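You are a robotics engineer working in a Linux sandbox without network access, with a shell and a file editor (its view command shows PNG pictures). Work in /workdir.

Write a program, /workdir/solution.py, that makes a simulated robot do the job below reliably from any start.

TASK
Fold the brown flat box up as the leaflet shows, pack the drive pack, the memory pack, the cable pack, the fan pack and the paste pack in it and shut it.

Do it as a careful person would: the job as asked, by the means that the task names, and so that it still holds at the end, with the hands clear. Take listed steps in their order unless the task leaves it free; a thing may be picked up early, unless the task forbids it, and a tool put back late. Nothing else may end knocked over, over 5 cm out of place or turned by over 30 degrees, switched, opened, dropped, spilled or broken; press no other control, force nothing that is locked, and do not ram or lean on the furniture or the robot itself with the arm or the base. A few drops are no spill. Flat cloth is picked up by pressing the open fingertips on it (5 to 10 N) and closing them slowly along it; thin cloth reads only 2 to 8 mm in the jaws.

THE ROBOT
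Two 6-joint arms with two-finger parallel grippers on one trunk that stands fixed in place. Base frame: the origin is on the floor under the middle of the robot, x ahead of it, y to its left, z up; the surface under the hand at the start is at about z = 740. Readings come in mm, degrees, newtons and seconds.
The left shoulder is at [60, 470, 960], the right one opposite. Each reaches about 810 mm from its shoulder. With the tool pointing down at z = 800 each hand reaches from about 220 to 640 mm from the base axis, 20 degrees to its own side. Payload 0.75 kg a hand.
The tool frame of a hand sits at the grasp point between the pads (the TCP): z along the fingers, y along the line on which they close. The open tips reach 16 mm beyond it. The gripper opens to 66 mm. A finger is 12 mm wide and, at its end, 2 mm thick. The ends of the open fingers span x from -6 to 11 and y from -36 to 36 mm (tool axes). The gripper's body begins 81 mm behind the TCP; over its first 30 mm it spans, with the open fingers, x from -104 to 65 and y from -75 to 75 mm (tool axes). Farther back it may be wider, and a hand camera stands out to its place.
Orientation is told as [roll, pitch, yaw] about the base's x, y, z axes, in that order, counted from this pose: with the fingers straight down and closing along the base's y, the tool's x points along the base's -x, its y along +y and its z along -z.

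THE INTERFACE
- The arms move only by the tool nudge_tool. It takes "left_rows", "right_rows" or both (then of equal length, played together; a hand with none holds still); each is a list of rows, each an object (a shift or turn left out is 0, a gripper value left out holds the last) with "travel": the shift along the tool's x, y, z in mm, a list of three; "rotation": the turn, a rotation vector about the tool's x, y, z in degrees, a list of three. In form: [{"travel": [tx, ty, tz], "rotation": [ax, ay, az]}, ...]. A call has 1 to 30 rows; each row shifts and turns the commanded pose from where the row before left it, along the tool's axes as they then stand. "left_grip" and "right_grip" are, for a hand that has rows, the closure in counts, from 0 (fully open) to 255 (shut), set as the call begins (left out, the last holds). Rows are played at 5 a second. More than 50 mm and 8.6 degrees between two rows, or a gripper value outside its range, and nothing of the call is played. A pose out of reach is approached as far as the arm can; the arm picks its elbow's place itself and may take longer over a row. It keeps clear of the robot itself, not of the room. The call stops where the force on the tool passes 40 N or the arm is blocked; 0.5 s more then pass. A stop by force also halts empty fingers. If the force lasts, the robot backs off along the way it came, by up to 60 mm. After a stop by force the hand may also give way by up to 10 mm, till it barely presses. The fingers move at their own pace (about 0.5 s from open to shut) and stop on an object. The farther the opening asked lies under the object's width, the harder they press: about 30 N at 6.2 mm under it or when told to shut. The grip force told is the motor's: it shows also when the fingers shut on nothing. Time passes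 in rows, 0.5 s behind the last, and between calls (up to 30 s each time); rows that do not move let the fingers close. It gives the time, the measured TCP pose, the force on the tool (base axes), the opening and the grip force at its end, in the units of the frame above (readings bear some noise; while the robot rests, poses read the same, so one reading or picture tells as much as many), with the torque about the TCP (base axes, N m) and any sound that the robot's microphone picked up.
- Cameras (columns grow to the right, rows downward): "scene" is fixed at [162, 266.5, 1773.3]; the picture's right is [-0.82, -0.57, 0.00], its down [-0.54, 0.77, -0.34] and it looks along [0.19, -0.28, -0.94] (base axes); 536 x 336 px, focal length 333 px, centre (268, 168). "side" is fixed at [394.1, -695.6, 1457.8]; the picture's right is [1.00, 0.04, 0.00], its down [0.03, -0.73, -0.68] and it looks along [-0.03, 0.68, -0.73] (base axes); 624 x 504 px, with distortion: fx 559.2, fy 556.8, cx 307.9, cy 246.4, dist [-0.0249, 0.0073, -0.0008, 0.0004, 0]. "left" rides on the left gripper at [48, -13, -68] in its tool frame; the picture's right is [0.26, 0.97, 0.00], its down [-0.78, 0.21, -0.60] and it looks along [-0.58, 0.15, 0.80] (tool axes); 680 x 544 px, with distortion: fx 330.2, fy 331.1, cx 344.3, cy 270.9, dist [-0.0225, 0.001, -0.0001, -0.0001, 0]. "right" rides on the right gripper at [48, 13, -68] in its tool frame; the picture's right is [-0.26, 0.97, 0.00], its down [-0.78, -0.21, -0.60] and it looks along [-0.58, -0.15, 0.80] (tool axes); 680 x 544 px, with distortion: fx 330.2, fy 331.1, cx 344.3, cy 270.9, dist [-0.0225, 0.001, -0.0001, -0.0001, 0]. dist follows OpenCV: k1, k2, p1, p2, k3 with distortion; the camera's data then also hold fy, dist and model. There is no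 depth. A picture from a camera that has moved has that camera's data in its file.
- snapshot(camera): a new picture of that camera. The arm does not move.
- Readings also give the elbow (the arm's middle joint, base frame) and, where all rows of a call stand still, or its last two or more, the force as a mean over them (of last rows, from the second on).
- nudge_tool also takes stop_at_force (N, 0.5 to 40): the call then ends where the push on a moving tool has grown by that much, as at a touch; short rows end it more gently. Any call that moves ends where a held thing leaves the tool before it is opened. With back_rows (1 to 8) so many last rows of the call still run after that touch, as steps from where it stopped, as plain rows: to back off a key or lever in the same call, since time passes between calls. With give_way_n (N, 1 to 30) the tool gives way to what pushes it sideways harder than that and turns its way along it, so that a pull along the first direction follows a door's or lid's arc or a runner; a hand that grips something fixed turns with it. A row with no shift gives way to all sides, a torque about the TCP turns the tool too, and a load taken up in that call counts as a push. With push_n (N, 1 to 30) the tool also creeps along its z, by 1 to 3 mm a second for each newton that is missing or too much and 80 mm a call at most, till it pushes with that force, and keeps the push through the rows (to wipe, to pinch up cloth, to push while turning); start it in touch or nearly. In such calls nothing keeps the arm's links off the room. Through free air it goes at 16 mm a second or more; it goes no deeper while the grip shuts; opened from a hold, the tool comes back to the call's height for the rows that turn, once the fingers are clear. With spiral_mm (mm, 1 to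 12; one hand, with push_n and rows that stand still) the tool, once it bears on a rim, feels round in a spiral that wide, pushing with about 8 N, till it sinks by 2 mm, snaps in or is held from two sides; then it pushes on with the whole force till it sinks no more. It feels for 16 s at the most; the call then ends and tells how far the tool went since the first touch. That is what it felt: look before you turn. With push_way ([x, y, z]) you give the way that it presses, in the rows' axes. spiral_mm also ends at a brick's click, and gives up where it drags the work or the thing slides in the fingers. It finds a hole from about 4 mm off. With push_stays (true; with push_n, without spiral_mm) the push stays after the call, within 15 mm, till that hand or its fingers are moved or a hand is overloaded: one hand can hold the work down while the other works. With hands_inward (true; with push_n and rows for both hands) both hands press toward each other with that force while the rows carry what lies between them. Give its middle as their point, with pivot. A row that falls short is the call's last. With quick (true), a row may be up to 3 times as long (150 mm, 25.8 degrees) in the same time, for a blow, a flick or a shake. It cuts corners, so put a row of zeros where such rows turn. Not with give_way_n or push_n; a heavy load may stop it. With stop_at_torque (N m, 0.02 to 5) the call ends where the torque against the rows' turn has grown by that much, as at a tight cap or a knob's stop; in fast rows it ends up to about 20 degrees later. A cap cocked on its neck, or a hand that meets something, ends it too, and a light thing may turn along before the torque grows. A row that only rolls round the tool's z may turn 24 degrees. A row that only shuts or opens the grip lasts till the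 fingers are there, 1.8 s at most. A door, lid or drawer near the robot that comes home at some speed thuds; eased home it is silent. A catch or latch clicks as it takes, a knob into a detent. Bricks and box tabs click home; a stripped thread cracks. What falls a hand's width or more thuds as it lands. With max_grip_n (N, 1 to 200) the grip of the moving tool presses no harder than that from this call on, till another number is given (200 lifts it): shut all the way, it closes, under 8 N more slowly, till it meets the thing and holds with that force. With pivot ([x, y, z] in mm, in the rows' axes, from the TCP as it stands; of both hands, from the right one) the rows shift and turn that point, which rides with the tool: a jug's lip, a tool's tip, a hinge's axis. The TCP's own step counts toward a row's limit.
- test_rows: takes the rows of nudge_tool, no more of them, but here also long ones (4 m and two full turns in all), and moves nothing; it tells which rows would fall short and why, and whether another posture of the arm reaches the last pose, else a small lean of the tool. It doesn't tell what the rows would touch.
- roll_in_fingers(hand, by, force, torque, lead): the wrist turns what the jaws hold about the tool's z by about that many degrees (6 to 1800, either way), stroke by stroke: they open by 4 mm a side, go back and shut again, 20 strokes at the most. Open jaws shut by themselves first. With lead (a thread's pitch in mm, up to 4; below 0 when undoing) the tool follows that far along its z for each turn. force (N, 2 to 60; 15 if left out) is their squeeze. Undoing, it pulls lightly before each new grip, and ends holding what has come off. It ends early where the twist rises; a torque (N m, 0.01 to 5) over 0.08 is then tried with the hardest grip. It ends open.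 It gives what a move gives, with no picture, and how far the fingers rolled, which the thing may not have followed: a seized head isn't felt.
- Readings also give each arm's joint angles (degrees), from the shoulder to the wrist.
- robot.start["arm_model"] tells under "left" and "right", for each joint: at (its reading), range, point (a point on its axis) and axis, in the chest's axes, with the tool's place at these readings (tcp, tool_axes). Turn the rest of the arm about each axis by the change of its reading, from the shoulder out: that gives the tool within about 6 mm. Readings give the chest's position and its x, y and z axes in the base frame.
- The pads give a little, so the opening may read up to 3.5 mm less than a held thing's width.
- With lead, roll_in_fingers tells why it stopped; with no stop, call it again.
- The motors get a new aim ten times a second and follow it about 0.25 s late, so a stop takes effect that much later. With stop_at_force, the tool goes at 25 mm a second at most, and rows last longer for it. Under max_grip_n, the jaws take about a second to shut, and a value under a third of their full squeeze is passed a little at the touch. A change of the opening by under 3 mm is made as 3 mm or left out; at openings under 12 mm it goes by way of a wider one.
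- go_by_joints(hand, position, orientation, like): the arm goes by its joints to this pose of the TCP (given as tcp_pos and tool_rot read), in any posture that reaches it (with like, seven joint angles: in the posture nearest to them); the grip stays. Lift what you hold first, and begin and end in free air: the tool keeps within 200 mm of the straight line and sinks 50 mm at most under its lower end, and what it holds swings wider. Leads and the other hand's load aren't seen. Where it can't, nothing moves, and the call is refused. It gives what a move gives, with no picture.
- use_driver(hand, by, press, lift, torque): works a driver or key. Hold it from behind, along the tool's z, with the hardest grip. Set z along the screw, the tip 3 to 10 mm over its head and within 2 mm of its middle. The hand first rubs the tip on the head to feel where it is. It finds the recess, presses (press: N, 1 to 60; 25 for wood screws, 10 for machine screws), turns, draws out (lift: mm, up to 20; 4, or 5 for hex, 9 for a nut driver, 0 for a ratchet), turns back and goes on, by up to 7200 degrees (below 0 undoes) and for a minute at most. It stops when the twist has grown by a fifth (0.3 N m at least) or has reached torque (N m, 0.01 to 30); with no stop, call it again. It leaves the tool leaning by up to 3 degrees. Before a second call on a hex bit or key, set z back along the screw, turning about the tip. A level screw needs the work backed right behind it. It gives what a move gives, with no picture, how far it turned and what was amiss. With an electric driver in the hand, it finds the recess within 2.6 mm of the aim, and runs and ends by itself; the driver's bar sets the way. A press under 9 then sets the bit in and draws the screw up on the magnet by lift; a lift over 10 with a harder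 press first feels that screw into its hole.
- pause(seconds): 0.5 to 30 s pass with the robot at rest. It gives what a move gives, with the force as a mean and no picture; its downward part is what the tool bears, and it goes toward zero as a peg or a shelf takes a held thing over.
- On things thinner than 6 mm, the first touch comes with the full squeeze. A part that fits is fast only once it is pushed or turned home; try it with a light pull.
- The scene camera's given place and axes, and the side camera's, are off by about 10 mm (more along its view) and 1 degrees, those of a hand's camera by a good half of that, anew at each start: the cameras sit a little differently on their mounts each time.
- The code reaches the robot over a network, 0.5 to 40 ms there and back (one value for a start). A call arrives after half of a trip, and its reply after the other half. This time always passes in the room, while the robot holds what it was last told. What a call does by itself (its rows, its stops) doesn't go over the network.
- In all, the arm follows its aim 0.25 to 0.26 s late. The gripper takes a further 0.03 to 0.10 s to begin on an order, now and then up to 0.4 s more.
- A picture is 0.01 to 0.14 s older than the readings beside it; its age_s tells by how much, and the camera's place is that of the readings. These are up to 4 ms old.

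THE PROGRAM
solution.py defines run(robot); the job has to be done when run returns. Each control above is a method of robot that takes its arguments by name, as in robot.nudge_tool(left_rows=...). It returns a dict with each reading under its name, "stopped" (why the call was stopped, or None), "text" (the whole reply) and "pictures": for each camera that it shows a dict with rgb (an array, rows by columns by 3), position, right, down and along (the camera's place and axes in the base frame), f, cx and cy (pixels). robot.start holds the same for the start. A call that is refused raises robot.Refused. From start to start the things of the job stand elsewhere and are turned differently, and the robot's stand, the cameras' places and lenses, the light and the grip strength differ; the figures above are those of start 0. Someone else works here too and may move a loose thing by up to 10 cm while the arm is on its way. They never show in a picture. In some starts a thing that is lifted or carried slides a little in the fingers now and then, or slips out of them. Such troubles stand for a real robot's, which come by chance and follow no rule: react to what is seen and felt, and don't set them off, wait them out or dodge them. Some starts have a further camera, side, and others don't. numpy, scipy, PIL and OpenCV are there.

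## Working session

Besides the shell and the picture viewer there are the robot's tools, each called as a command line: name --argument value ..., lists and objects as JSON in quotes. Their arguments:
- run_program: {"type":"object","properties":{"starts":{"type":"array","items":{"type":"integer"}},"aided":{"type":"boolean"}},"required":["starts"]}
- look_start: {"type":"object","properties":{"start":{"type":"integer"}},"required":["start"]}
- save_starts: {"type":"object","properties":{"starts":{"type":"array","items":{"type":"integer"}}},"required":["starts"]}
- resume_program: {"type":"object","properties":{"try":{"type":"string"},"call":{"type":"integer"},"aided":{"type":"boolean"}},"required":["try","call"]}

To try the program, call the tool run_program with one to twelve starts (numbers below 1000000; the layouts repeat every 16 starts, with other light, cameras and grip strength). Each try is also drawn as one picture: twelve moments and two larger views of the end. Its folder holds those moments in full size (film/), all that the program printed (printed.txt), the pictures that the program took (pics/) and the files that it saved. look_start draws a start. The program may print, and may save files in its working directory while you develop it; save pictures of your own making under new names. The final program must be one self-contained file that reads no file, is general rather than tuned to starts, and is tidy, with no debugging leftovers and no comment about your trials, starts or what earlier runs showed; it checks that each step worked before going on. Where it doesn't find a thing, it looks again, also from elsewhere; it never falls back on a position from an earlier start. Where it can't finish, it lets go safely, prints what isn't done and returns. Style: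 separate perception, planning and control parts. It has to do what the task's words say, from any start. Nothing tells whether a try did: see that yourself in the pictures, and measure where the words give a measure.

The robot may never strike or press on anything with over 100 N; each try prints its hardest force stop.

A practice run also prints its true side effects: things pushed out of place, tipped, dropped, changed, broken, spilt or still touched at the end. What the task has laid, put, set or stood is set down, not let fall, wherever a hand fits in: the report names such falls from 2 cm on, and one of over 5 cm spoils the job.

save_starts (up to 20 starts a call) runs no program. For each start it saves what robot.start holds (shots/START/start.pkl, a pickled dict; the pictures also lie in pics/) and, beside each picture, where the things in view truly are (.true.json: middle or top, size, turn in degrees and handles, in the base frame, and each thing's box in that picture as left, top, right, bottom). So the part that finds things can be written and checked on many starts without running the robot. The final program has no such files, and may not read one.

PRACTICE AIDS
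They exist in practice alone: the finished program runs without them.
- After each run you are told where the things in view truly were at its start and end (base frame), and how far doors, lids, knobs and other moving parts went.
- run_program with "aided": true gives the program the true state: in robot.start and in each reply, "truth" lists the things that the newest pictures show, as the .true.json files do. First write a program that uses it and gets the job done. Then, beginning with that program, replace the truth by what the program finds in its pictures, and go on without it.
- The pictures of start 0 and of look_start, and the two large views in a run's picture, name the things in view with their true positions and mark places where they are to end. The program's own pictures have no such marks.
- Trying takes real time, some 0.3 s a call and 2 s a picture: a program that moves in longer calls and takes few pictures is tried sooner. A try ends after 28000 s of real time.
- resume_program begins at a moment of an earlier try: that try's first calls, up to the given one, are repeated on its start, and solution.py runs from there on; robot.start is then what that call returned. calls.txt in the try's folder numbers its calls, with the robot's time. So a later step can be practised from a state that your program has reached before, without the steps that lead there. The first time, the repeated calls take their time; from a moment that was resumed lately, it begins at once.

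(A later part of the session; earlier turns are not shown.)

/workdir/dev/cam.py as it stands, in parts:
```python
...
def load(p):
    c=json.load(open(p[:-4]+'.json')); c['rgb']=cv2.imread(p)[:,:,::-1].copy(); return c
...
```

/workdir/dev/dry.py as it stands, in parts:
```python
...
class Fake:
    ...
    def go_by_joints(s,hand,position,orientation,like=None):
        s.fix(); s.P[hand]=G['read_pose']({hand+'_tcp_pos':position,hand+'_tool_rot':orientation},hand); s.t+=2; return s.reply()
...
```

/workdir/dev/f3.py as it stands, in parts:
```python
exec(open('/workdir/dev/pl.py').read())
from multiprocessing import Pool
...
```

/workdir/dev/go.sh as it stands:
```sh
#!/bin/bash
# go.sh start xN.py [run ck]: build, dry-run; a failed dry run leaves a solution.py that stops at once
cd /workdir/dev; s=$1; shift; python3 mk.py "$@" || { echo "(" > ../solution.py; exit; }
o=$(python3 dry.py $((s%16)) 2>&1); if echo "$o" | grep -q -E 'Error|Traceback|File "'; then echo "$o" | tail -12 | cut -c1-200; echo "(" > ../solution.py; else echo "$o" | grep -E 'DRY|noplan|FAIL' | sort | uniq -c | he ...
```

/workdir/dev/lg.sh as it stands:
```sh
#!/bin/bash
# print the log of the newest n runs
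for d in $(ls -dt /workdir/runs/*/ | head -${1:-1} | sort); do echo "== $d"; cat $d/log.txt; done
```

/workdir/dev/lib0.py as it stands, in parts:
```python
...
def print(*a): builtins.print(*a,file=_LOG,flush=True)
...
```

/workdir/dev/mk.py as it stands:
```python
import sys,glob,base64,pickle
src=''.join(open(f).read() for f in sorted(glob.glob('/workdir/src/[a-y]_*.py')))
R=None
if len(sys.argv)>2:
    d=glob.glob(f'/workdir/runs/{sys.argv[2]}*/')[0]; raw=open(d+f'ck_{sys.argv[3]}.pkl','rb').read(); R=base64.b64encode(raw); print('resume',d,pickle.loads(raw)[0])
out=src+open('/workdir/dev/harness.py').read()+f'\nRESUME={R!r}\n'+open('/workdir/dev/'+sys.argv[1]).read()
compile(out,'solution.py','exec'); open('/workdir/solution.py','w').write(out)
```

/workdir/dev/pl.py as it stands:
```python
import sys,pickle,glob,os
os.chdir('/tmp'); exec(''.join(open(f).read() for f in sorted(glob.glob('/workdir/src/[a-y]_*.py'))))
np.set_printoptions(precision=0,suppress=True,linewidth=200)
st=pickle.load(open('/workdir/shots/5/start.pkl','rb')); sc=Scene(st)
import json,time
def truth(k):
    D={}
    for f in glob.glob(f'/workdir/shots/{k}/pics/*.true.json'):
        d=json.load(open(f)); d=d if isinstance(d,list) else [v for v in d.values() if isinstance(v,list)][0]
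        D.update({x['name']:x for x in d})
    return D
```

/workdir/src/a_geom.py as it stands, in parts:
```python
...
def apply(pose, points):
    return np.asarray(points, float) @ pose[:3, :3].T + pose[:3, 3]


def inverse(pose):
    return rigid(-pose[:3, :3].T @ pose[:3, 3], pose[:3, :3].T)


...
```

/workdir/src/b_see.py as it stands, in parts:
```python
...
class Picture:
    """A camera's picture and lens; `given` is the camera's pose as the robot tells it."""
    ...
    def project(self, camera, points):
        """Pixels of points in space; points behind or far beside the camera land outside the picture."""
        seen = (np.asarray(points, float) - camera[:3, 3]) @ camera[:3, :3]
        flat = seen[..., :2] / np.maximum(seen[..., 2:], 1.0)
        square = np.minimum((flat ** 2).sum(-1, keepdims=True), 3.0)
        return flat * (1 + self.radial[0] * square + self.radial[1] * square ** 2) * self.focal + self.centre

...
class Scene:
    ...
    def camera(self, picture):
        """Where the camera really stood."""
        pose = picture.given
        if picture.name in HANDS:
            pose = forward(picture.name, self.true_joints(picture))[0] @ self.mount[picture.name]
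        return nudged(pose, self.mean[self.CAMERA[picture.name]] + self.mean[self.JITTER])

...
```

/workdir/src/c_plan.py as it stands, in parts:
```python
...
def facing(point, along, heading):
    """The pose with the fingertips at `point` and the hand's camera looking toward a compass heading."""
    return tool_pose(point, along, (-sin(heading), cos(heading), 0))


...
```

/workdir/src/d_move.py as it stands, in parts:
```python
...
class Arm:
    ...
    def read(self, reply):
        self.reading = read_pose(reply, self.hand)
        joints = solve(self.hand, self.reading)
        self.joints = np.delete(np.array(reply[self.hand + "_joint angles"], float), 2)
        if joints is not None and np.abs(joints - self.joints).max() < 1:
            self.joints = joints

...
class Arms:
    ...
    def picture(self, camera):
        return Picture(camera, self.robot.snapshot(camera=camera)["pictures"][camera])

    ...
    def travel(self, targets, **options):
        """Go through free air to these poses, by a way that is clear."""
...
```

```bash
cd /workdir; dev/lg.sh 4 | cut -c1-200
```

```text
== /workdir/runs/029_start0/
  !! 32 ['stopped in row 4 (right hand): the force on the tool passed its limit at 40 N (the readings are from after the stop); the commanded pose is now the measured one']
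side- r lean -30 hl27 H3 P 28 N 13 0°(r61 a3 y1 F-2,0,3 d0,0) 0°(r42 a75 y11 F1,-1,-5 d0,0) rest 0
side- r lean -30 hl27 H7 P 28 N 17 1°(r52 a5 y-3 F8,2,4 d-24,11) 1°(r53 a47 y2 F1,-0,-5 d-24,11) rest 1
side- r lean -20 hl48 H6 P 28 N 10 1°(r51 a4 y4 F7,3,4 d-20,4) 1°(r55 a46 y4 F0,-0,-6 d-23,5) rest 1
side+ l lean -30 hl38 H35 P 28 N 13 0°(r32 a122 y-39 F6,-14,-7 d-0,-0) 0°(r58 a113 y-27 F7,-13,-5 d-0,-0) rest 0
side+ l lean -30 hl38 H34 P 28 N 17 0°(r46 a146 y-44 F5,-14,-5 d-0,0) 0°(r61 a131 y-29 F5,-14,-5 d-0,0) rest 0
side+ l lean -30 hl38 H32 P 28 N 10 0°(r28 a93 y-34 F6,-13,-6 d-0,0) 0°(r60 a100 y-26 F7,-13,-4 d-0,0) rest 0
wing+ l lean -20 hl38 H31 P 28 N 13 0°(r23 a65 y-35 F4,-6,-5 d-0,-0) 0°(r46 a90 y-27 F5,-7,-5 d-0,-0) rest 0
wing+ l lean -20 hl38 H32 P 28 N 17 0°(r15 a115 y-35 F2,-3,-6 d-0,-0) 0°(r42 a106 y-27 F4,-6,-5 d-0,-0) rest 0
wing+ l lean -20 hl38 H30 P 28 N 10 0°(r25 a52 y-32 F5,-7,-6 d-0,0) 0°(r47 a85 y-25 F5,-7,-4 d-0,0) rest 0
flap l lean 30 hl38 H34 P 28 N 13 0°(r21 a87 y1 F3,3,0 d0,0) 0°(r49 a96 y-1 F0,2,-7 d0,0) rest 0
flap l lean 30 hl38 H34 P 28 N 17 0°(r22 a97 y-0 F2,2,-0 d0,-0) 0°(r49 a98 y-3 F1,0,-6 d0,-0) rest 0
flap l lean 30 hl38 H30 P 28 N 10 0°(r21 a72 y-2 F4,2,2 d0,0) 0°(r49 a91 y-4 F0,1,-6 d0,0) rest 0
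== /workdir/runs/029_start10/
side- l lean 20 hl48 H34 P 28 N 13 0°(r51 a3 y2 F16,-3,3 d-2,1) 0°(r38 a72 y-23 F1,-0,-4 d-7,-1) rest 0
side- l lean 20 hl48 H35 P 28 N 17 0°(r52 a2 y0 F17,-2,4 d-10,-1) 0°(r31 a80 y-37 F-0,-2,-5 d-10,-1) rest 0
  !! 69 ['stopped in row 3 (right hand): the force on the tool passed its limit at 40 N (the readings are from after the stop); the commanded pose is now the measured one']
side- l lean 30 hl27 H2 P 28 N 10 0°(r52 a3 y2 F24,-10,14 d0,-0) 0°(r56 a26 y5 F-1,3,3 d-3,-1) rest 0
side+ r lean 30 hl38 H31 P 28 N 13 0°(r36 a73 y44 F2,2,-2 d-0,0) 0°(r57 a89 y31 F11,10,-4 d-0,0) rest 0
side+ r lean 30 hl38 H34 P 28 N 17 0°(r23 a97 y49 F8,8,-4 d-0,0) 0°(r44 a106 y36 F10,9,-6 d-0,0) rest 0
side+ r lean 30 hl38 H35 P 28 N 10 0°(r34 a49 y34 F10,9,-7 d-0,0) 0°(r57 a79 y27 F11,10,-4 d-0,0) rest 0
== /workdir/runs/029_start5/
side- r lean -30 hl38 H34 P 28 N 13 0°(r52 a2 y-3 F15,3,5 d-6,1) 34°(r54 a36 y-4 F10,-2,-3 d-10,2) rest 11
  !! 53 ['stopped in row 3 (left hand): the force on the tool passed its limit at 40 N (the readings are from after the stop); the commanded pose is now the measured one']
side+ r lean 30 hl38 H1 P 28 N 13 0°(r52 a1 y-1 F25,3,3 d-0,0) 1°(r57 a5 y4 F-12,-4,4 d-8,-7) rest 1
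side+ r lean 20 hl38 H8 P 28 N 17 1°(r52 a0 y-1 F19,2,1 d-4,-1) 7°(r52 a7 y0 F19,4,-7 d-39,2) rest 0
side+ r lean 20 hl38 H10 P 28 N 10 0°(r47 a0 y2 F12,1,1 d0,0) 0°(r19 a60 y18 F14,7,-5 d0,0) rest 0
  !! 112 ["left hand out of reach, approached as far as the arm can: row 3 (row 3: the arm would meet the robot's body; short by 3.0 mm and 0.0 degrees)"]
  !! 113 ["left hand out of reach, approached as far as the arm can: row 1 (row 1: the arm would meet the robot's body; short by 7.0 mm and 1.0 degrees)"]
wing- l lean 20 hl48 H31 P 28 N 13 0°(r53 a28 y17 F1,-3,3 d0,0) 0°(r30 a69 y-10 F-0,1,-5 d0,0) rest 0
  !! 137 ['stopped in row 4 (right hand): the force on the tool passed its limit at 40 N (the readings are from after the stop); the commanded pose is now the measured one']
wing+ l lean -20 hl38 H0 P 28 N 13 0°(r47 a-1 y0 F-3,2,3 d-1,1) 0°(r40 a16 y-11 F7,-6,-5 d-21,-3) rest 0
wing+ l lean -20 hl38 H3 P 28 N 17 0°(r48 a-1 y-34 F3,-4,7 d-15,7) -0°(r44 a12 y-23 F6,-6,-6 d-20,12) rest -0
wing+ l lean -30 hl27 H2 P 28 N 10 -0°(r37 a1 y0 F10,-1,2 d-0,0) -0°(r20 a79 y-9 F6,-4,-6 d-0,0) rest -0
flap l lean 20 hl38 H2 P 28 N 13 -0°(r43 a4 y5 F4,4,2 d-18,-3) -0°(r47 a38 y5 F1,1,-5 d-18,-3) rest -0
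flap l lean 30 hl38 H3 P 28 N 17 -0°(r39 a6 y9 F4,4,3 d-18,-2) -0°(r42 a41 y7 F-0,0,-6 d-18,-2) rest -0
flap l lean 20 hl38 H3 P 28 N 10 -0°(r41 a3 y2 F4,5,3 d-11,0) -0°(r41 a45 y2 F-0,1,-6 d-11,0) rest -0
== /workdir/runs/029_start7/
side- r lean -10 hl48 H31 P 28 N 13 0°(r51 a-3 y3 F17,9,3 d-3,-1) 2°(r37 a56 y12 F1,1,-6 d-9,0) rest 2
side- r lean -10 hl48 H31 P 28 N 17 2°(r57 a-3 y2 F31,14,10 d0,0) 3°(r36 a77 y16 F0,2,-5 d-4,1) rest 3
side- r lean -10 hl48 H34 P 28 N 10 2°(r51 a1 y1 F15,8,8 d-0,-0) 37°(r51 a36 y1 F11,3,-4 d-2,0) rest 14
wing- l lean 20 hl48 H34 P 28 N 13 0°(r48 a-3 y0 F20,-7,8 d0,-0) 1°(r30 a66 y-9 F-1,-1,-5 d-1,-2) rest 1
wing- l lean 30 hl48 H32 P 28 N 17 1°(r52 a-3 y1 F29,-13,17 d0,0) 1°(r29 a98 y-18 F-0,1,-5 d0,0) rest 1
wing- l lean 30 hl48 H32 P 28 N 10 1°(r45 a1 y-0 F13,-3,5 d0,0) 0°(r32 a66 y-9 F-0,0,-5 d-1,-2) rest 0
  !! 139 ['stopped in row 3 (right hand): the force on the tool passed its limit at 45 N (the readings are from after the stop); the commanded pose is now the measured one']
wing+ l lean -30 hl38 H4 P 28 N 13 0°(r46 a-0 y2 F18,-1,3 d-1,0) -0°(r50 a7 y-1 F-11,4,3 d-3,5) rest 0
wing+ l lean -30 hl38 H8 P 28 N 17 0°(r48 a0 y-1 F20,1,1 d-8,2) 0°(r9 a21 y-33 F9,-7,-6 d-26,5) rest 0
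wing+ l lean -20 hl38 H6 P 28 N 10 0°(r43 a-1 y0 F17,-2,-3 d-1,2) 0°(r25 a54 y-21 F9,-5,-5 d-4,5) rest 0
flap l lean 20 hl38 H8 P 28 N 13 0°(r44 a-1 y-1 F15,6,8 d-3,-1) 0°(r30 a66 y15 F-0,-1,-5 d-7,-4) rest 0
flap l lean 20 hl48 H3 P 28 N 17 -0°(r45 a-0 y7 F3,8,3 d-51,13) -0°(r49 a30 y4 F0,1,-3 d-51,13) rest -0
flap l lean 20 hl48 H3 P 28 N 10 -0°(r36 a-2 y2 F7,2,4 d-0,0) -0°(r27 a76 y12 F-1,-0,-4 d-0,0) rest -0
```

```bash
cd /workdir
cat > dev/x9.py <<'E'
def main(j):
    A,sc=j.arms,j.scene; out=[]
    A.travel({'right':facing((400,-130,900),-Z,0),'left':facing((400,110,910),(0,-1,-.45),-90)},openings={'right':0})
    for hd,w in((0,0),(90,0),(0,66)):
        A.travel({'right':facing((400,-130,900),-Z,hd)},openings={'right':w})
        p=A.picture('left'); out.append((p.rgb.astype(np.uint8),vars(p),sc.camera(p),A['right'].pose))
    for o in out: o[1].pop('warmth'); o[1]['rgb']=None
    pickle.dump(out,open('hand.pkl','wb'))
E
dev/go.sh 7 x9.py 021 cal
```

```text
resume /workdir/runs/021_start7/ 21
built
```

resume_program --try "021_start7" --call 21

```text
start 7: the program ran to its end; ended at 35 s after 6 calls; force stops 0; side effects: none; picture: runs/030_start7/film.png
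truly, at the start (base frame, mm): brown flat box middle [439.0, -99.0, 741.0], turned 3.0 degrees; drive pack middle [583.0, 351.0, 748.0], turned -17.0 degrees; brown flat box inside top [439.0, -97.0, 743.0], turned 3.0 degrees; memory pack middle [423.0, 327.0, 748.0], turned -133.0 degrees; cable pack middle [607.0, -329.0, 749.0], turned -16.0 degrees; fan pack middle [461.0, -379.0, 749.0], turned -83.0 degrees; paste pack middle [405.0, 466.0, 749.0], turned 15.0 degrees; brown flat box lid middle [428.0, 122.0, 741.0], turned to 0.0 degrees (shut 90.0, open 0.0); brown flat box left lid wing middle [311.0, 120.0, 741.0], turned to 0.0 degrees (shut 90.0, open 0.0); brown flat box lid flap middle [423.0, 225.0, 741.0], turned to 0.0 degrees (shut 90.0, open 0.0); brown flat box back wall middle [434.0, 14.0, 741.0], turned to -0.0 degrees (shut 90.0, open 0.0); brown flat box right lid wing middle [546.0, 131.0, 741.0], turned to 0.0 degrees (shut 90.0, open 0.0); brown flat box left back ear middle [306.0, 7.0, 741.0], turned to 0.0 degrees (shut 90.0, open 0.0); brown flat box front wall middle [445.0, -212.0, 741.0], turned to -0.0 degrees (shut 90.0, open 0.0); brown flat box left front ear middle [317.0, -218.0, 741.0], turned to -0.0 degrees (shut 90.0, open 0.0); brown flat box wall top middle [446.0, -242.0, 741.0], turned to -0.0 degrees (shut 90.0, open 0.0)
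truly, at the end (base frame, mm): brown flat box middle [439.0, -99.0, 741.0], turned 3.0 degrees; drive pack middle [583.0, 351.0, 748.0], turned -17.0 degrees; brown flat box inside top [439.0, -97.0, 743.0], turned 3.0 degrees; memory pack middle [423.0, 327.0, 748.0], turned -133.0 degrees; cable pack middle [607.0, -329.0, 749.0], turned -16.0 degrees; fan pack middle [461.0, -379.0, 749.0], turned -83.0 degrees; paste pack middle [405.0, 466.0, 749.0], turned 15.0 degrees; brown flat box lid middle [428.0, 122.0, 741.0], turned to 0.0 degrees (shut 90.0, open 0.0); brown flat box left side middle [311.0, -105.0, 741.0], turned to 0.0 degrees (shut 90.0, open 0.0); brown flat box front wall middle [445.0, -212.0, 741.0], turned to -0.0 degrees (shut 90.0, open 0.0); brown flat box left lid wing middle [311.0, 120.0, 741.0], turned to 0.0 degrees (shut 90.0, open 0.0); brown flat box lid flap middle [423.0, 225.0, 741.0], turned to 0.0 degrees (shut 90.0, open 0.0); brown flat box wall top middle [446.0, -242.0, 741.0], turned to -0.0 degrees (shut 90.0, open 0.0); brown flat box left front ear middle [317.0, -218.0, 741.0], turned to -0.0 degrees (shut 90.0, open 0.0); brown flat box back wall middle [434.0, 14.0, 741.0], turned to -0.0 degrees (shut 90.0, open 0.0); brown flat box inner wall middle [448.0, -271.0, 741.0], turned to -0.0 degrees (shut 90.0, open 0.0)
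truly, parts that move: brown flat box lid turns from 90 (shut) to 0 (open) degrees: 0 at the start, 0 to 0 on the way, 0 at the end; brown flat box left lid wing turns from 90 (shut) to 0 (open) degrees: 0 at the start, 0 to 0 on the way, 0 at the end; brown flat box lid flap turns from 90 (shut) to 0 (open) degrees: 0 at the start, 0 to 0 on the way, 0 at the end; brown flat box back wall turns from 90 (shut) to 0 (open) degrees: -0 at the start, -0 to -0 on the way, -0 at the end; brown flat box right lid wing turns from 90 (shut) to 0 (open) degrees: 0 at the start, 0 to 0 on the way, 0 at the end; brown flat box left back ear turns from 90 (shut) to 0 (open) degrees: 0 at the start, 0 to 0 on the way, 0 at the end; brown flat box front wall turns from 90 (shut) to 0 (open) degrees: -0 at the start, -0 to -0 on the way, -0 at the end; brown flat box left front ear turns from 90 (shut) to 0 (open) degrees: -0 at the start, -0 to -0 on the way, -0 at the end
```

```bash
cd /workdir; dev/lg.sh; cat > dev/hand.py <<'E'
exec(open('/workdir/dev/pl.py').read())
O=pickle.load(open(sorted(glob.glob('/workdir/runs/*/hand.pkl'))[-1],'rb')); ims=[]
for k,(rgb,v,cam,pose) in enumerate(O):
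    p=Picture.__new__(Picture); vars(p).update(v)
    # orthographic resample on the tool plane facing the camera
    c=apply(inverse(pose),cam[:3,3]); ax=0 if abs(c[1])>abs(c[0]) else 1; print('cam in tool',c)
    a,z=np.meshgrid(np.arange(-130,130,.5),np.arange(-200,30,.5)); P=np.zeros(a.shape+(3,)); P[...,ax]=a; P[...,2]=z
    px=p.project(cam,apply(pose,P)).astype(np.float32); im=cv2.remap(rgb,px[...,0],px[...,1],1); im=(255*(im/255.)**.5).astype(np.uint8)[...,::-1].copy()
    for t in range(-125,130,25): cv2.line(im,((t+130)*2,450),((t+130)*2,460),(0,255,255)); cv2.putText(im,str(t),((t+130)*2-14,445),0,.35,(0,255,255))
    for t in range(-175,30,25): cv2.line(im,(0,(t+200)*2),(8,(t+200)*2),(0,255,255)); cv2.putText(im,str(t),(10,(t+200)*2+4),0,.35,(0,255,255))
    cv2.putText(im,'xy'[ax],(250,15),0,.6,(0,255,255)); ims.append(im)
cv2.imwrite('/workdir/v/a.png',np.hstack(ims))
E
python3 dev/hand.py
```

```text
== /workdir/runs/030_start7/
cam in tool [ 12. 328.  11.]
cam in tool [-322.    8.   10.]
cam in tool [ 10. 328.   6.]
```

View /workdir/v/a.png

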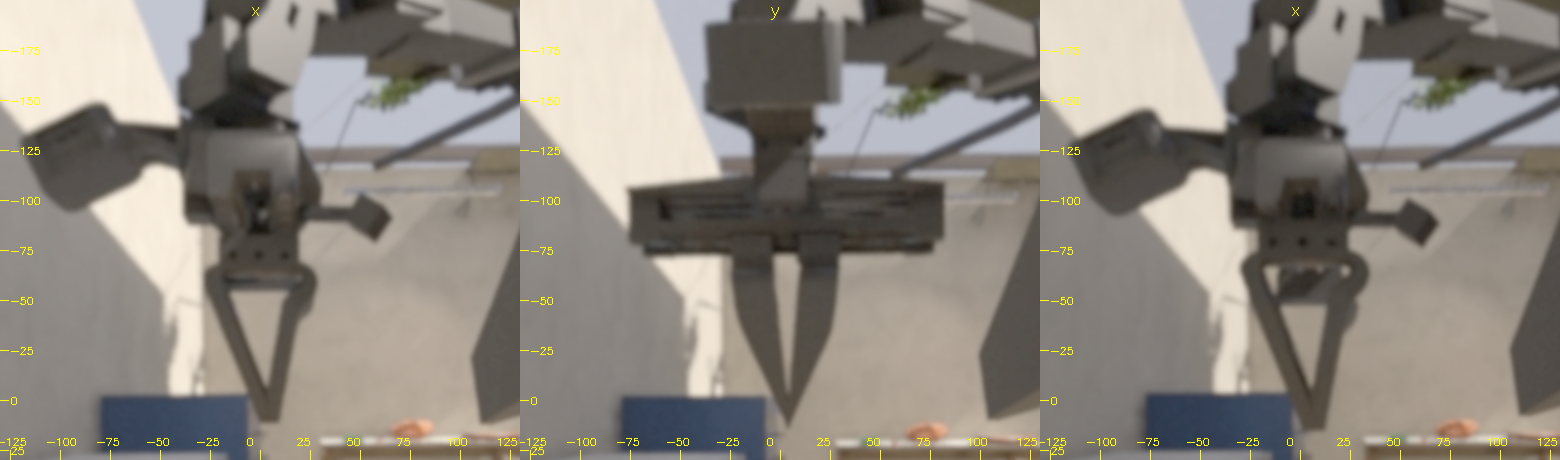

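```bash
cd /workdir; wc -l src/*.py dev/*.py; cat src/a_geom.py
```

```text
   226 src/a_geom.py
   365 src/b_see.py
   238 src/c_plan.py
   112 src/c_steps.py
   186 src/d_move.py
    45 src/e_job.py
   197 src/f_fold.py
    62 dev/calfit.py
    36 dev/calmodel.py
    16 dev/cam.py
    48 dev/dry.py
    20 dev/dyn.py
    23 dev/e1.py
    15 dev/e2.py
     8 dev/e3.py
    14 dev/e4.py
    21 dev/e5.py
    11 dev/e6.py
    32 dev/e7.py
    22 dev/e8.py
     8 dev/f1.py
    18 dev/f2.py
    15 dev/f3.py
    29 dev/fing.py
    37 dev/fing2.py
    12 dev/hand.py
    67 dev/harness.py
    30 dev/kin.py
    99 dev/lib0.py
     7 dev/mk.py
    20 dev/mont.py
    19 dev/mos.py
    11 dev/pl.py
    23 dev/t_cal.py
    27 dev/x1.py
    31 dev/x2.py
    39 dev/x3.py
    39 dev/x4.py
    53 dev/x5.py
    51 dev/x6.py
    11 dev/x7.py
    25 dev/x8.py
     8 dev/x9.py
    11 dev/xc.py
  2387 total
"""Fold a flat mailer box, put five packs into it and shut it, with two soft arms.

Lengths are in mm and angles in degrees; poses are 4 x 4 matrices in the base frame.
"""
import itertools
import math

import cv2
import numpy as np
from scipy.ndimage import map_coordinates
from scipy.optimize import least_squares
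from scipy.spatial import cKDTree
from scipy.spatial.distance import cdist
from scipy.spatial.transform import Rotation

TABLE = 740.0
HANDS = ("left", "right")
X, Y, Z = np.eye(3)


class Failed(Exception):
    """A step could not be done."""


# ============================================================ geometry

def sin(angle):
    return math.sin(math.radians(angle))


def cos(angle):
    return math.cos(math.radians(angle))


def wrap(angle, period=360.0):
    return (angle + period / 2) % period - period / 2


def unit(vector):
    vector = np.asarray(vector, float)
    return vector / np.linalg.norm(vector, axis=-1, keepdims=True)


def rigid(position=(0, 0, 0), axes=None):
    pose = np.eye(4)
    pose[:3, 3] = position
    if axes is not None:
        pose[:3, :3] = axes
    return pose


def rotation(vector):
    """The matrix of a rotation vector given in degrees."""
    return cv2.Rodrigues(np.radians(np.asarray(vector, float)))[0]


def rotation_vector(matrix):
    return np.degrees(Rotation.from_matrix(matrix).as_rotvec())


def turn(axis, angle, about=(0, 0, 0)):
    axes = rotation(unit(axis) * angle)
    return rigid(about - axes @ np.asarray(about, float), axes)


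def nudged(pose, change):
    """The pose shifted and turned by a six-vector given in its own axes."""
    return pose @ rigid(change[:3], rotation(change[3:]))


def apply(pose, points):
    return np.asarray(points, float) @ pose[:3, :3].T + pose[:3, 3]


def inverse(pose):
    return rigid(-pose[:3, :3].T @ pose[:3, 3], pose[:3, :3].T)


def between(start, end, share):
    swing = rotation_vector(start[:3, :3].T @ end[:3, :3])
    return rigid(start[:3, 3] + share * (end[:3, 3] - start[:3, 3]), start[:3, :3] @ rotation(share * swing))


def apart(first, second):
    """Distance and angle between two poses."""
    swing = rotation_vector(first[:3, :3].T @ second[:3, :3])
    return np.linalg.norm(first[:3, 3] - second[:3, 3]), np.linalg.norm(swing)


def aligned(along, across):
    """Axes whose z is `along` and whose y lies toward `across`."""
    z = unit(along)
    y = unit(across - z * np.dot(across, z))
    return np.column_stack([np.cross(y, z), y, z])


# ============================================================ the arms

SHOULDER = {"left": np.array([60.0, 470.0, 960.0]), "right": np.array([60.0, -470.0, 960.0])}
MIRROR = {"left": -1.0, "right": 1.0}
UPPER_ARM = np.array([60.0, 0.0, 300.0])
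FOREARM = 300.0
WRIST_TO_TCP = 199.7
JOINT_RANGE = np.array([[-172, -101, 8, -170, 8, -170], [172, 68, 172, 170, 121, 170]], float)
JOINT_STIFFNESS = np.radians([75.0, 265.0, 227.0, 78.0, 80.0, 20.0])       # N m per degree
TOOL_AT_ZERO = np.diag([-1.0, 1.0, -1.0])
TIP = np.array([4.0, 0.0, 16.0])                  # between the fingertips, in the tool frame
WIDEST = 66.0


def forward(hand, joints):
    """The tool's pose, and each joint's axis with a point on it."""
    sign = MIRROR[hand]
    waist = rotation(Z * sign * joints[0])
    upper = waist @ rotation(Y * joints[1])
    fore = upper @ rotation(Y * joints[2])
    rolled = fore @ rotation(Z * sign * joints[3])
    tool = rolled @ rotation(Y * joints[4]) @ rotation(Z * sign * joints[5])
    elbow = SHOULDER[hand] + upper @ UPPER_ARM
    wrist = elbow + FOREARM * fore[:, 2]
    axes = np.array([sign * Z, waist[:, 1], waist[:, 1], sign * fore[:, 2], rolled[:, 1], sign * tool[:, 2]])
    points = np.array([SHOULDER[hand], SHOULDER[hand], elbow, wrist, wrist, wrist])
    return rigid(wrist + WRIST_TO_TCP * tool[:, 2], tool), axes, points


def solve(hand, pose):
    """The joint angles that give this pose of the tool, or None where it is too far."""
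    reach = pose[:3, 3] - WRIST_TO_TCP * pose[:3, 2] - SHOULDER[hand]
    span, upper = np.linalg.norm(reach), np.linalg.norm(UPPER_ARM)
    if not 20 < span < upper + FOREARM - 0.2:
        return None
    heading = math.degrees(math.atan2(reach[1], reach[0]))
    slope = math.degrees(math.acos(reach[2] / span))
    at_shoulder = math.acos((upper ** 2 + span ** 2 - FOREARM ** 2) / (2 * upper * span))
    at_wrist = math.acos((FOREARM ** 2 + span ** 2 - upper ** 2) / (2 * FOREARM * span))
    shoulder = slope - math.degrees(at_shoulder + math.atan2(UPPER_ARM[0], UPPER_ARM[2]))
    dip = slope + math.degrees(at_wrist)
    rest = (rotation(Z * heading) @ rotation(Y * dip)).T @ pose[:3, :3]
    first, pitch, last = np.degrees([math.atan2(rest[1, 2], rest[0, 2]), math.acos(np.clip(rest[2, 2], -1, 1)),
                                     math.atan2(rest[2, 1], -rest[2, 0])])
    sign = MIRROR[hand]
    return np.array([sign * heading, shoulder, dip - shoulder, sign * first, pitch, sign * last])


def joint_load(hand, joints, force, point):
    """The joint torques (N m) with which the tool exerts this force at this point of its frame."""
    pose, axes, points = forward(hand, joints)
    return np.cross(axes, apply(pose, point) - points) @ force / 1000


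def read_pose(reply, hand):
    axes = Rotation.from_euler("xyz", reply[hand + "_tool_rot"], degrees=True).as_matrix()
    return rigid(reply[hand + "_tcp_pos"], axes @ TOOL_AT_ZERO)


# ============================================================ the box
# Its frame lies under the middle of the floor: u runs across, v toward the lid, z up.
# Panels with a + or - in their name lie on that side of u.

CARD = 3.0
SIDE_U, WALL_V, EAR_V, WING_U = 101.5, 86.5, 83.0, 96.0
RIDGE_V, INNER_V, LID_V, FLAP_V = 140.0, 146.5, 140.0, 302.4
SIDE_HEIGHT, INNER_HEIGHT, FLAP_LENGTH = 52.0, 51.0, 43.6


def box_panels():
    """Each panel's parent, a point on its crease, the way it leads from there, and its flat outline."""
    def both_ways(half):
        return half + [(-u, v) for u, v in reversed(half)]

    panels = {
        "floor": (None, (0, 0), (0, 1), both_ways([(SIDE_U, -WALL_V), (SIDE_U, WALL_V)])),
        "front": ("floor", (0, -WALL_V), (0, -1), both_ways([(102, -RIDGE_V), (102, -WALL_V)])),
        "ridge": ("front", (0, -RIDGE_V), (0, -1), both_ways([(98.5, -INNER_V), (98.5, -RIDGE_V)])),
        "inner": ("ridge", (0, -INNER_V), (0, -1), both_ways([(96.5, -198), (98.5, -INNER_V)])),
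        "back": ("floor", (0, WALL_V), (0, 1), both_ways([(102, WALL_V), (102, LID_V)])),
        "lid": ("back", (0, LID_V), (0, 1), both_ways([(98, LID_V), (99, FLAP_V)])),
        "flap": ("lid", (0, FLAP_V), (0, 1), both_ways([(94, FLAP_V), (82, 346)])),
    }
    for mark, s in (("+", 1), ("-", -1)):
        def placed(outline, along=1):
            return [(s * u, along * v) for u, v in outline][::s * along]

        ear = [(104, EAR_V), (152.5, EAR_V), (152.5, 123), (143, 143), (104, 143)]
        wing = [(WING_U, 145), (108.5, 148), (122, 160), (142.5, 193), (142.5, 280), (WING_U, 298.5)]
        side = [(SIDE_U, -EAR_V), (153.5, -EAR_V), (153.5, EAR_V), (SIDE_U, EAR_V)]
        panels["side" + mark] = ("floor", (s * SIDE_U, 0), (s, 0), placed(side))
        panels["front ear" + mark] = ("side" + mark, (0, -EAR_V), (0, -1), placed(ear, -1))
        panels["back ear" + mark] = ("side" + mark, (0, EAR_V), (0, 1), placed(ear))
        panels["wing" + mark] = ("lid", (s * WING_U, 0), (s, 0), placed(wing))
    return panels


PANELS = box_panels()
CREASES = list(PANELS)[1:]


def marked(name, sign):
    return name + ("+" if sign > 0 else "-")


def crease_line(name):
    """A point on a panel's crease and the axis about which it folds, as the blank lies flat."""
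    _, point, way, _ = PANELS[name]
    return np.array([*point, CARD / 2]), np.cross([*way, 0], Z)


def fold(frame, angles):
    """For each panel the pose that carries it from its place in the flat blank to where it stands."""
    poses = {"floor": frame}
    for name in CREASES:
        point, axis = crease_line(name)
        poses[name] = poses[PANELS[name][0]] @ turn(axis, angles[name], point)
    return poses


def box_frame(x, y, yaw):
    return rigid((x, y, TABLE), rotation(Z * yaw))


def slab(name):
    """The corners of a panel, lower face first."""
    return np.array([(u, v, z) for z in (0, CARD) for u, v in PANELS[name][3]], float)


SLABS = {name: slab(name) for name in PANELS}
```

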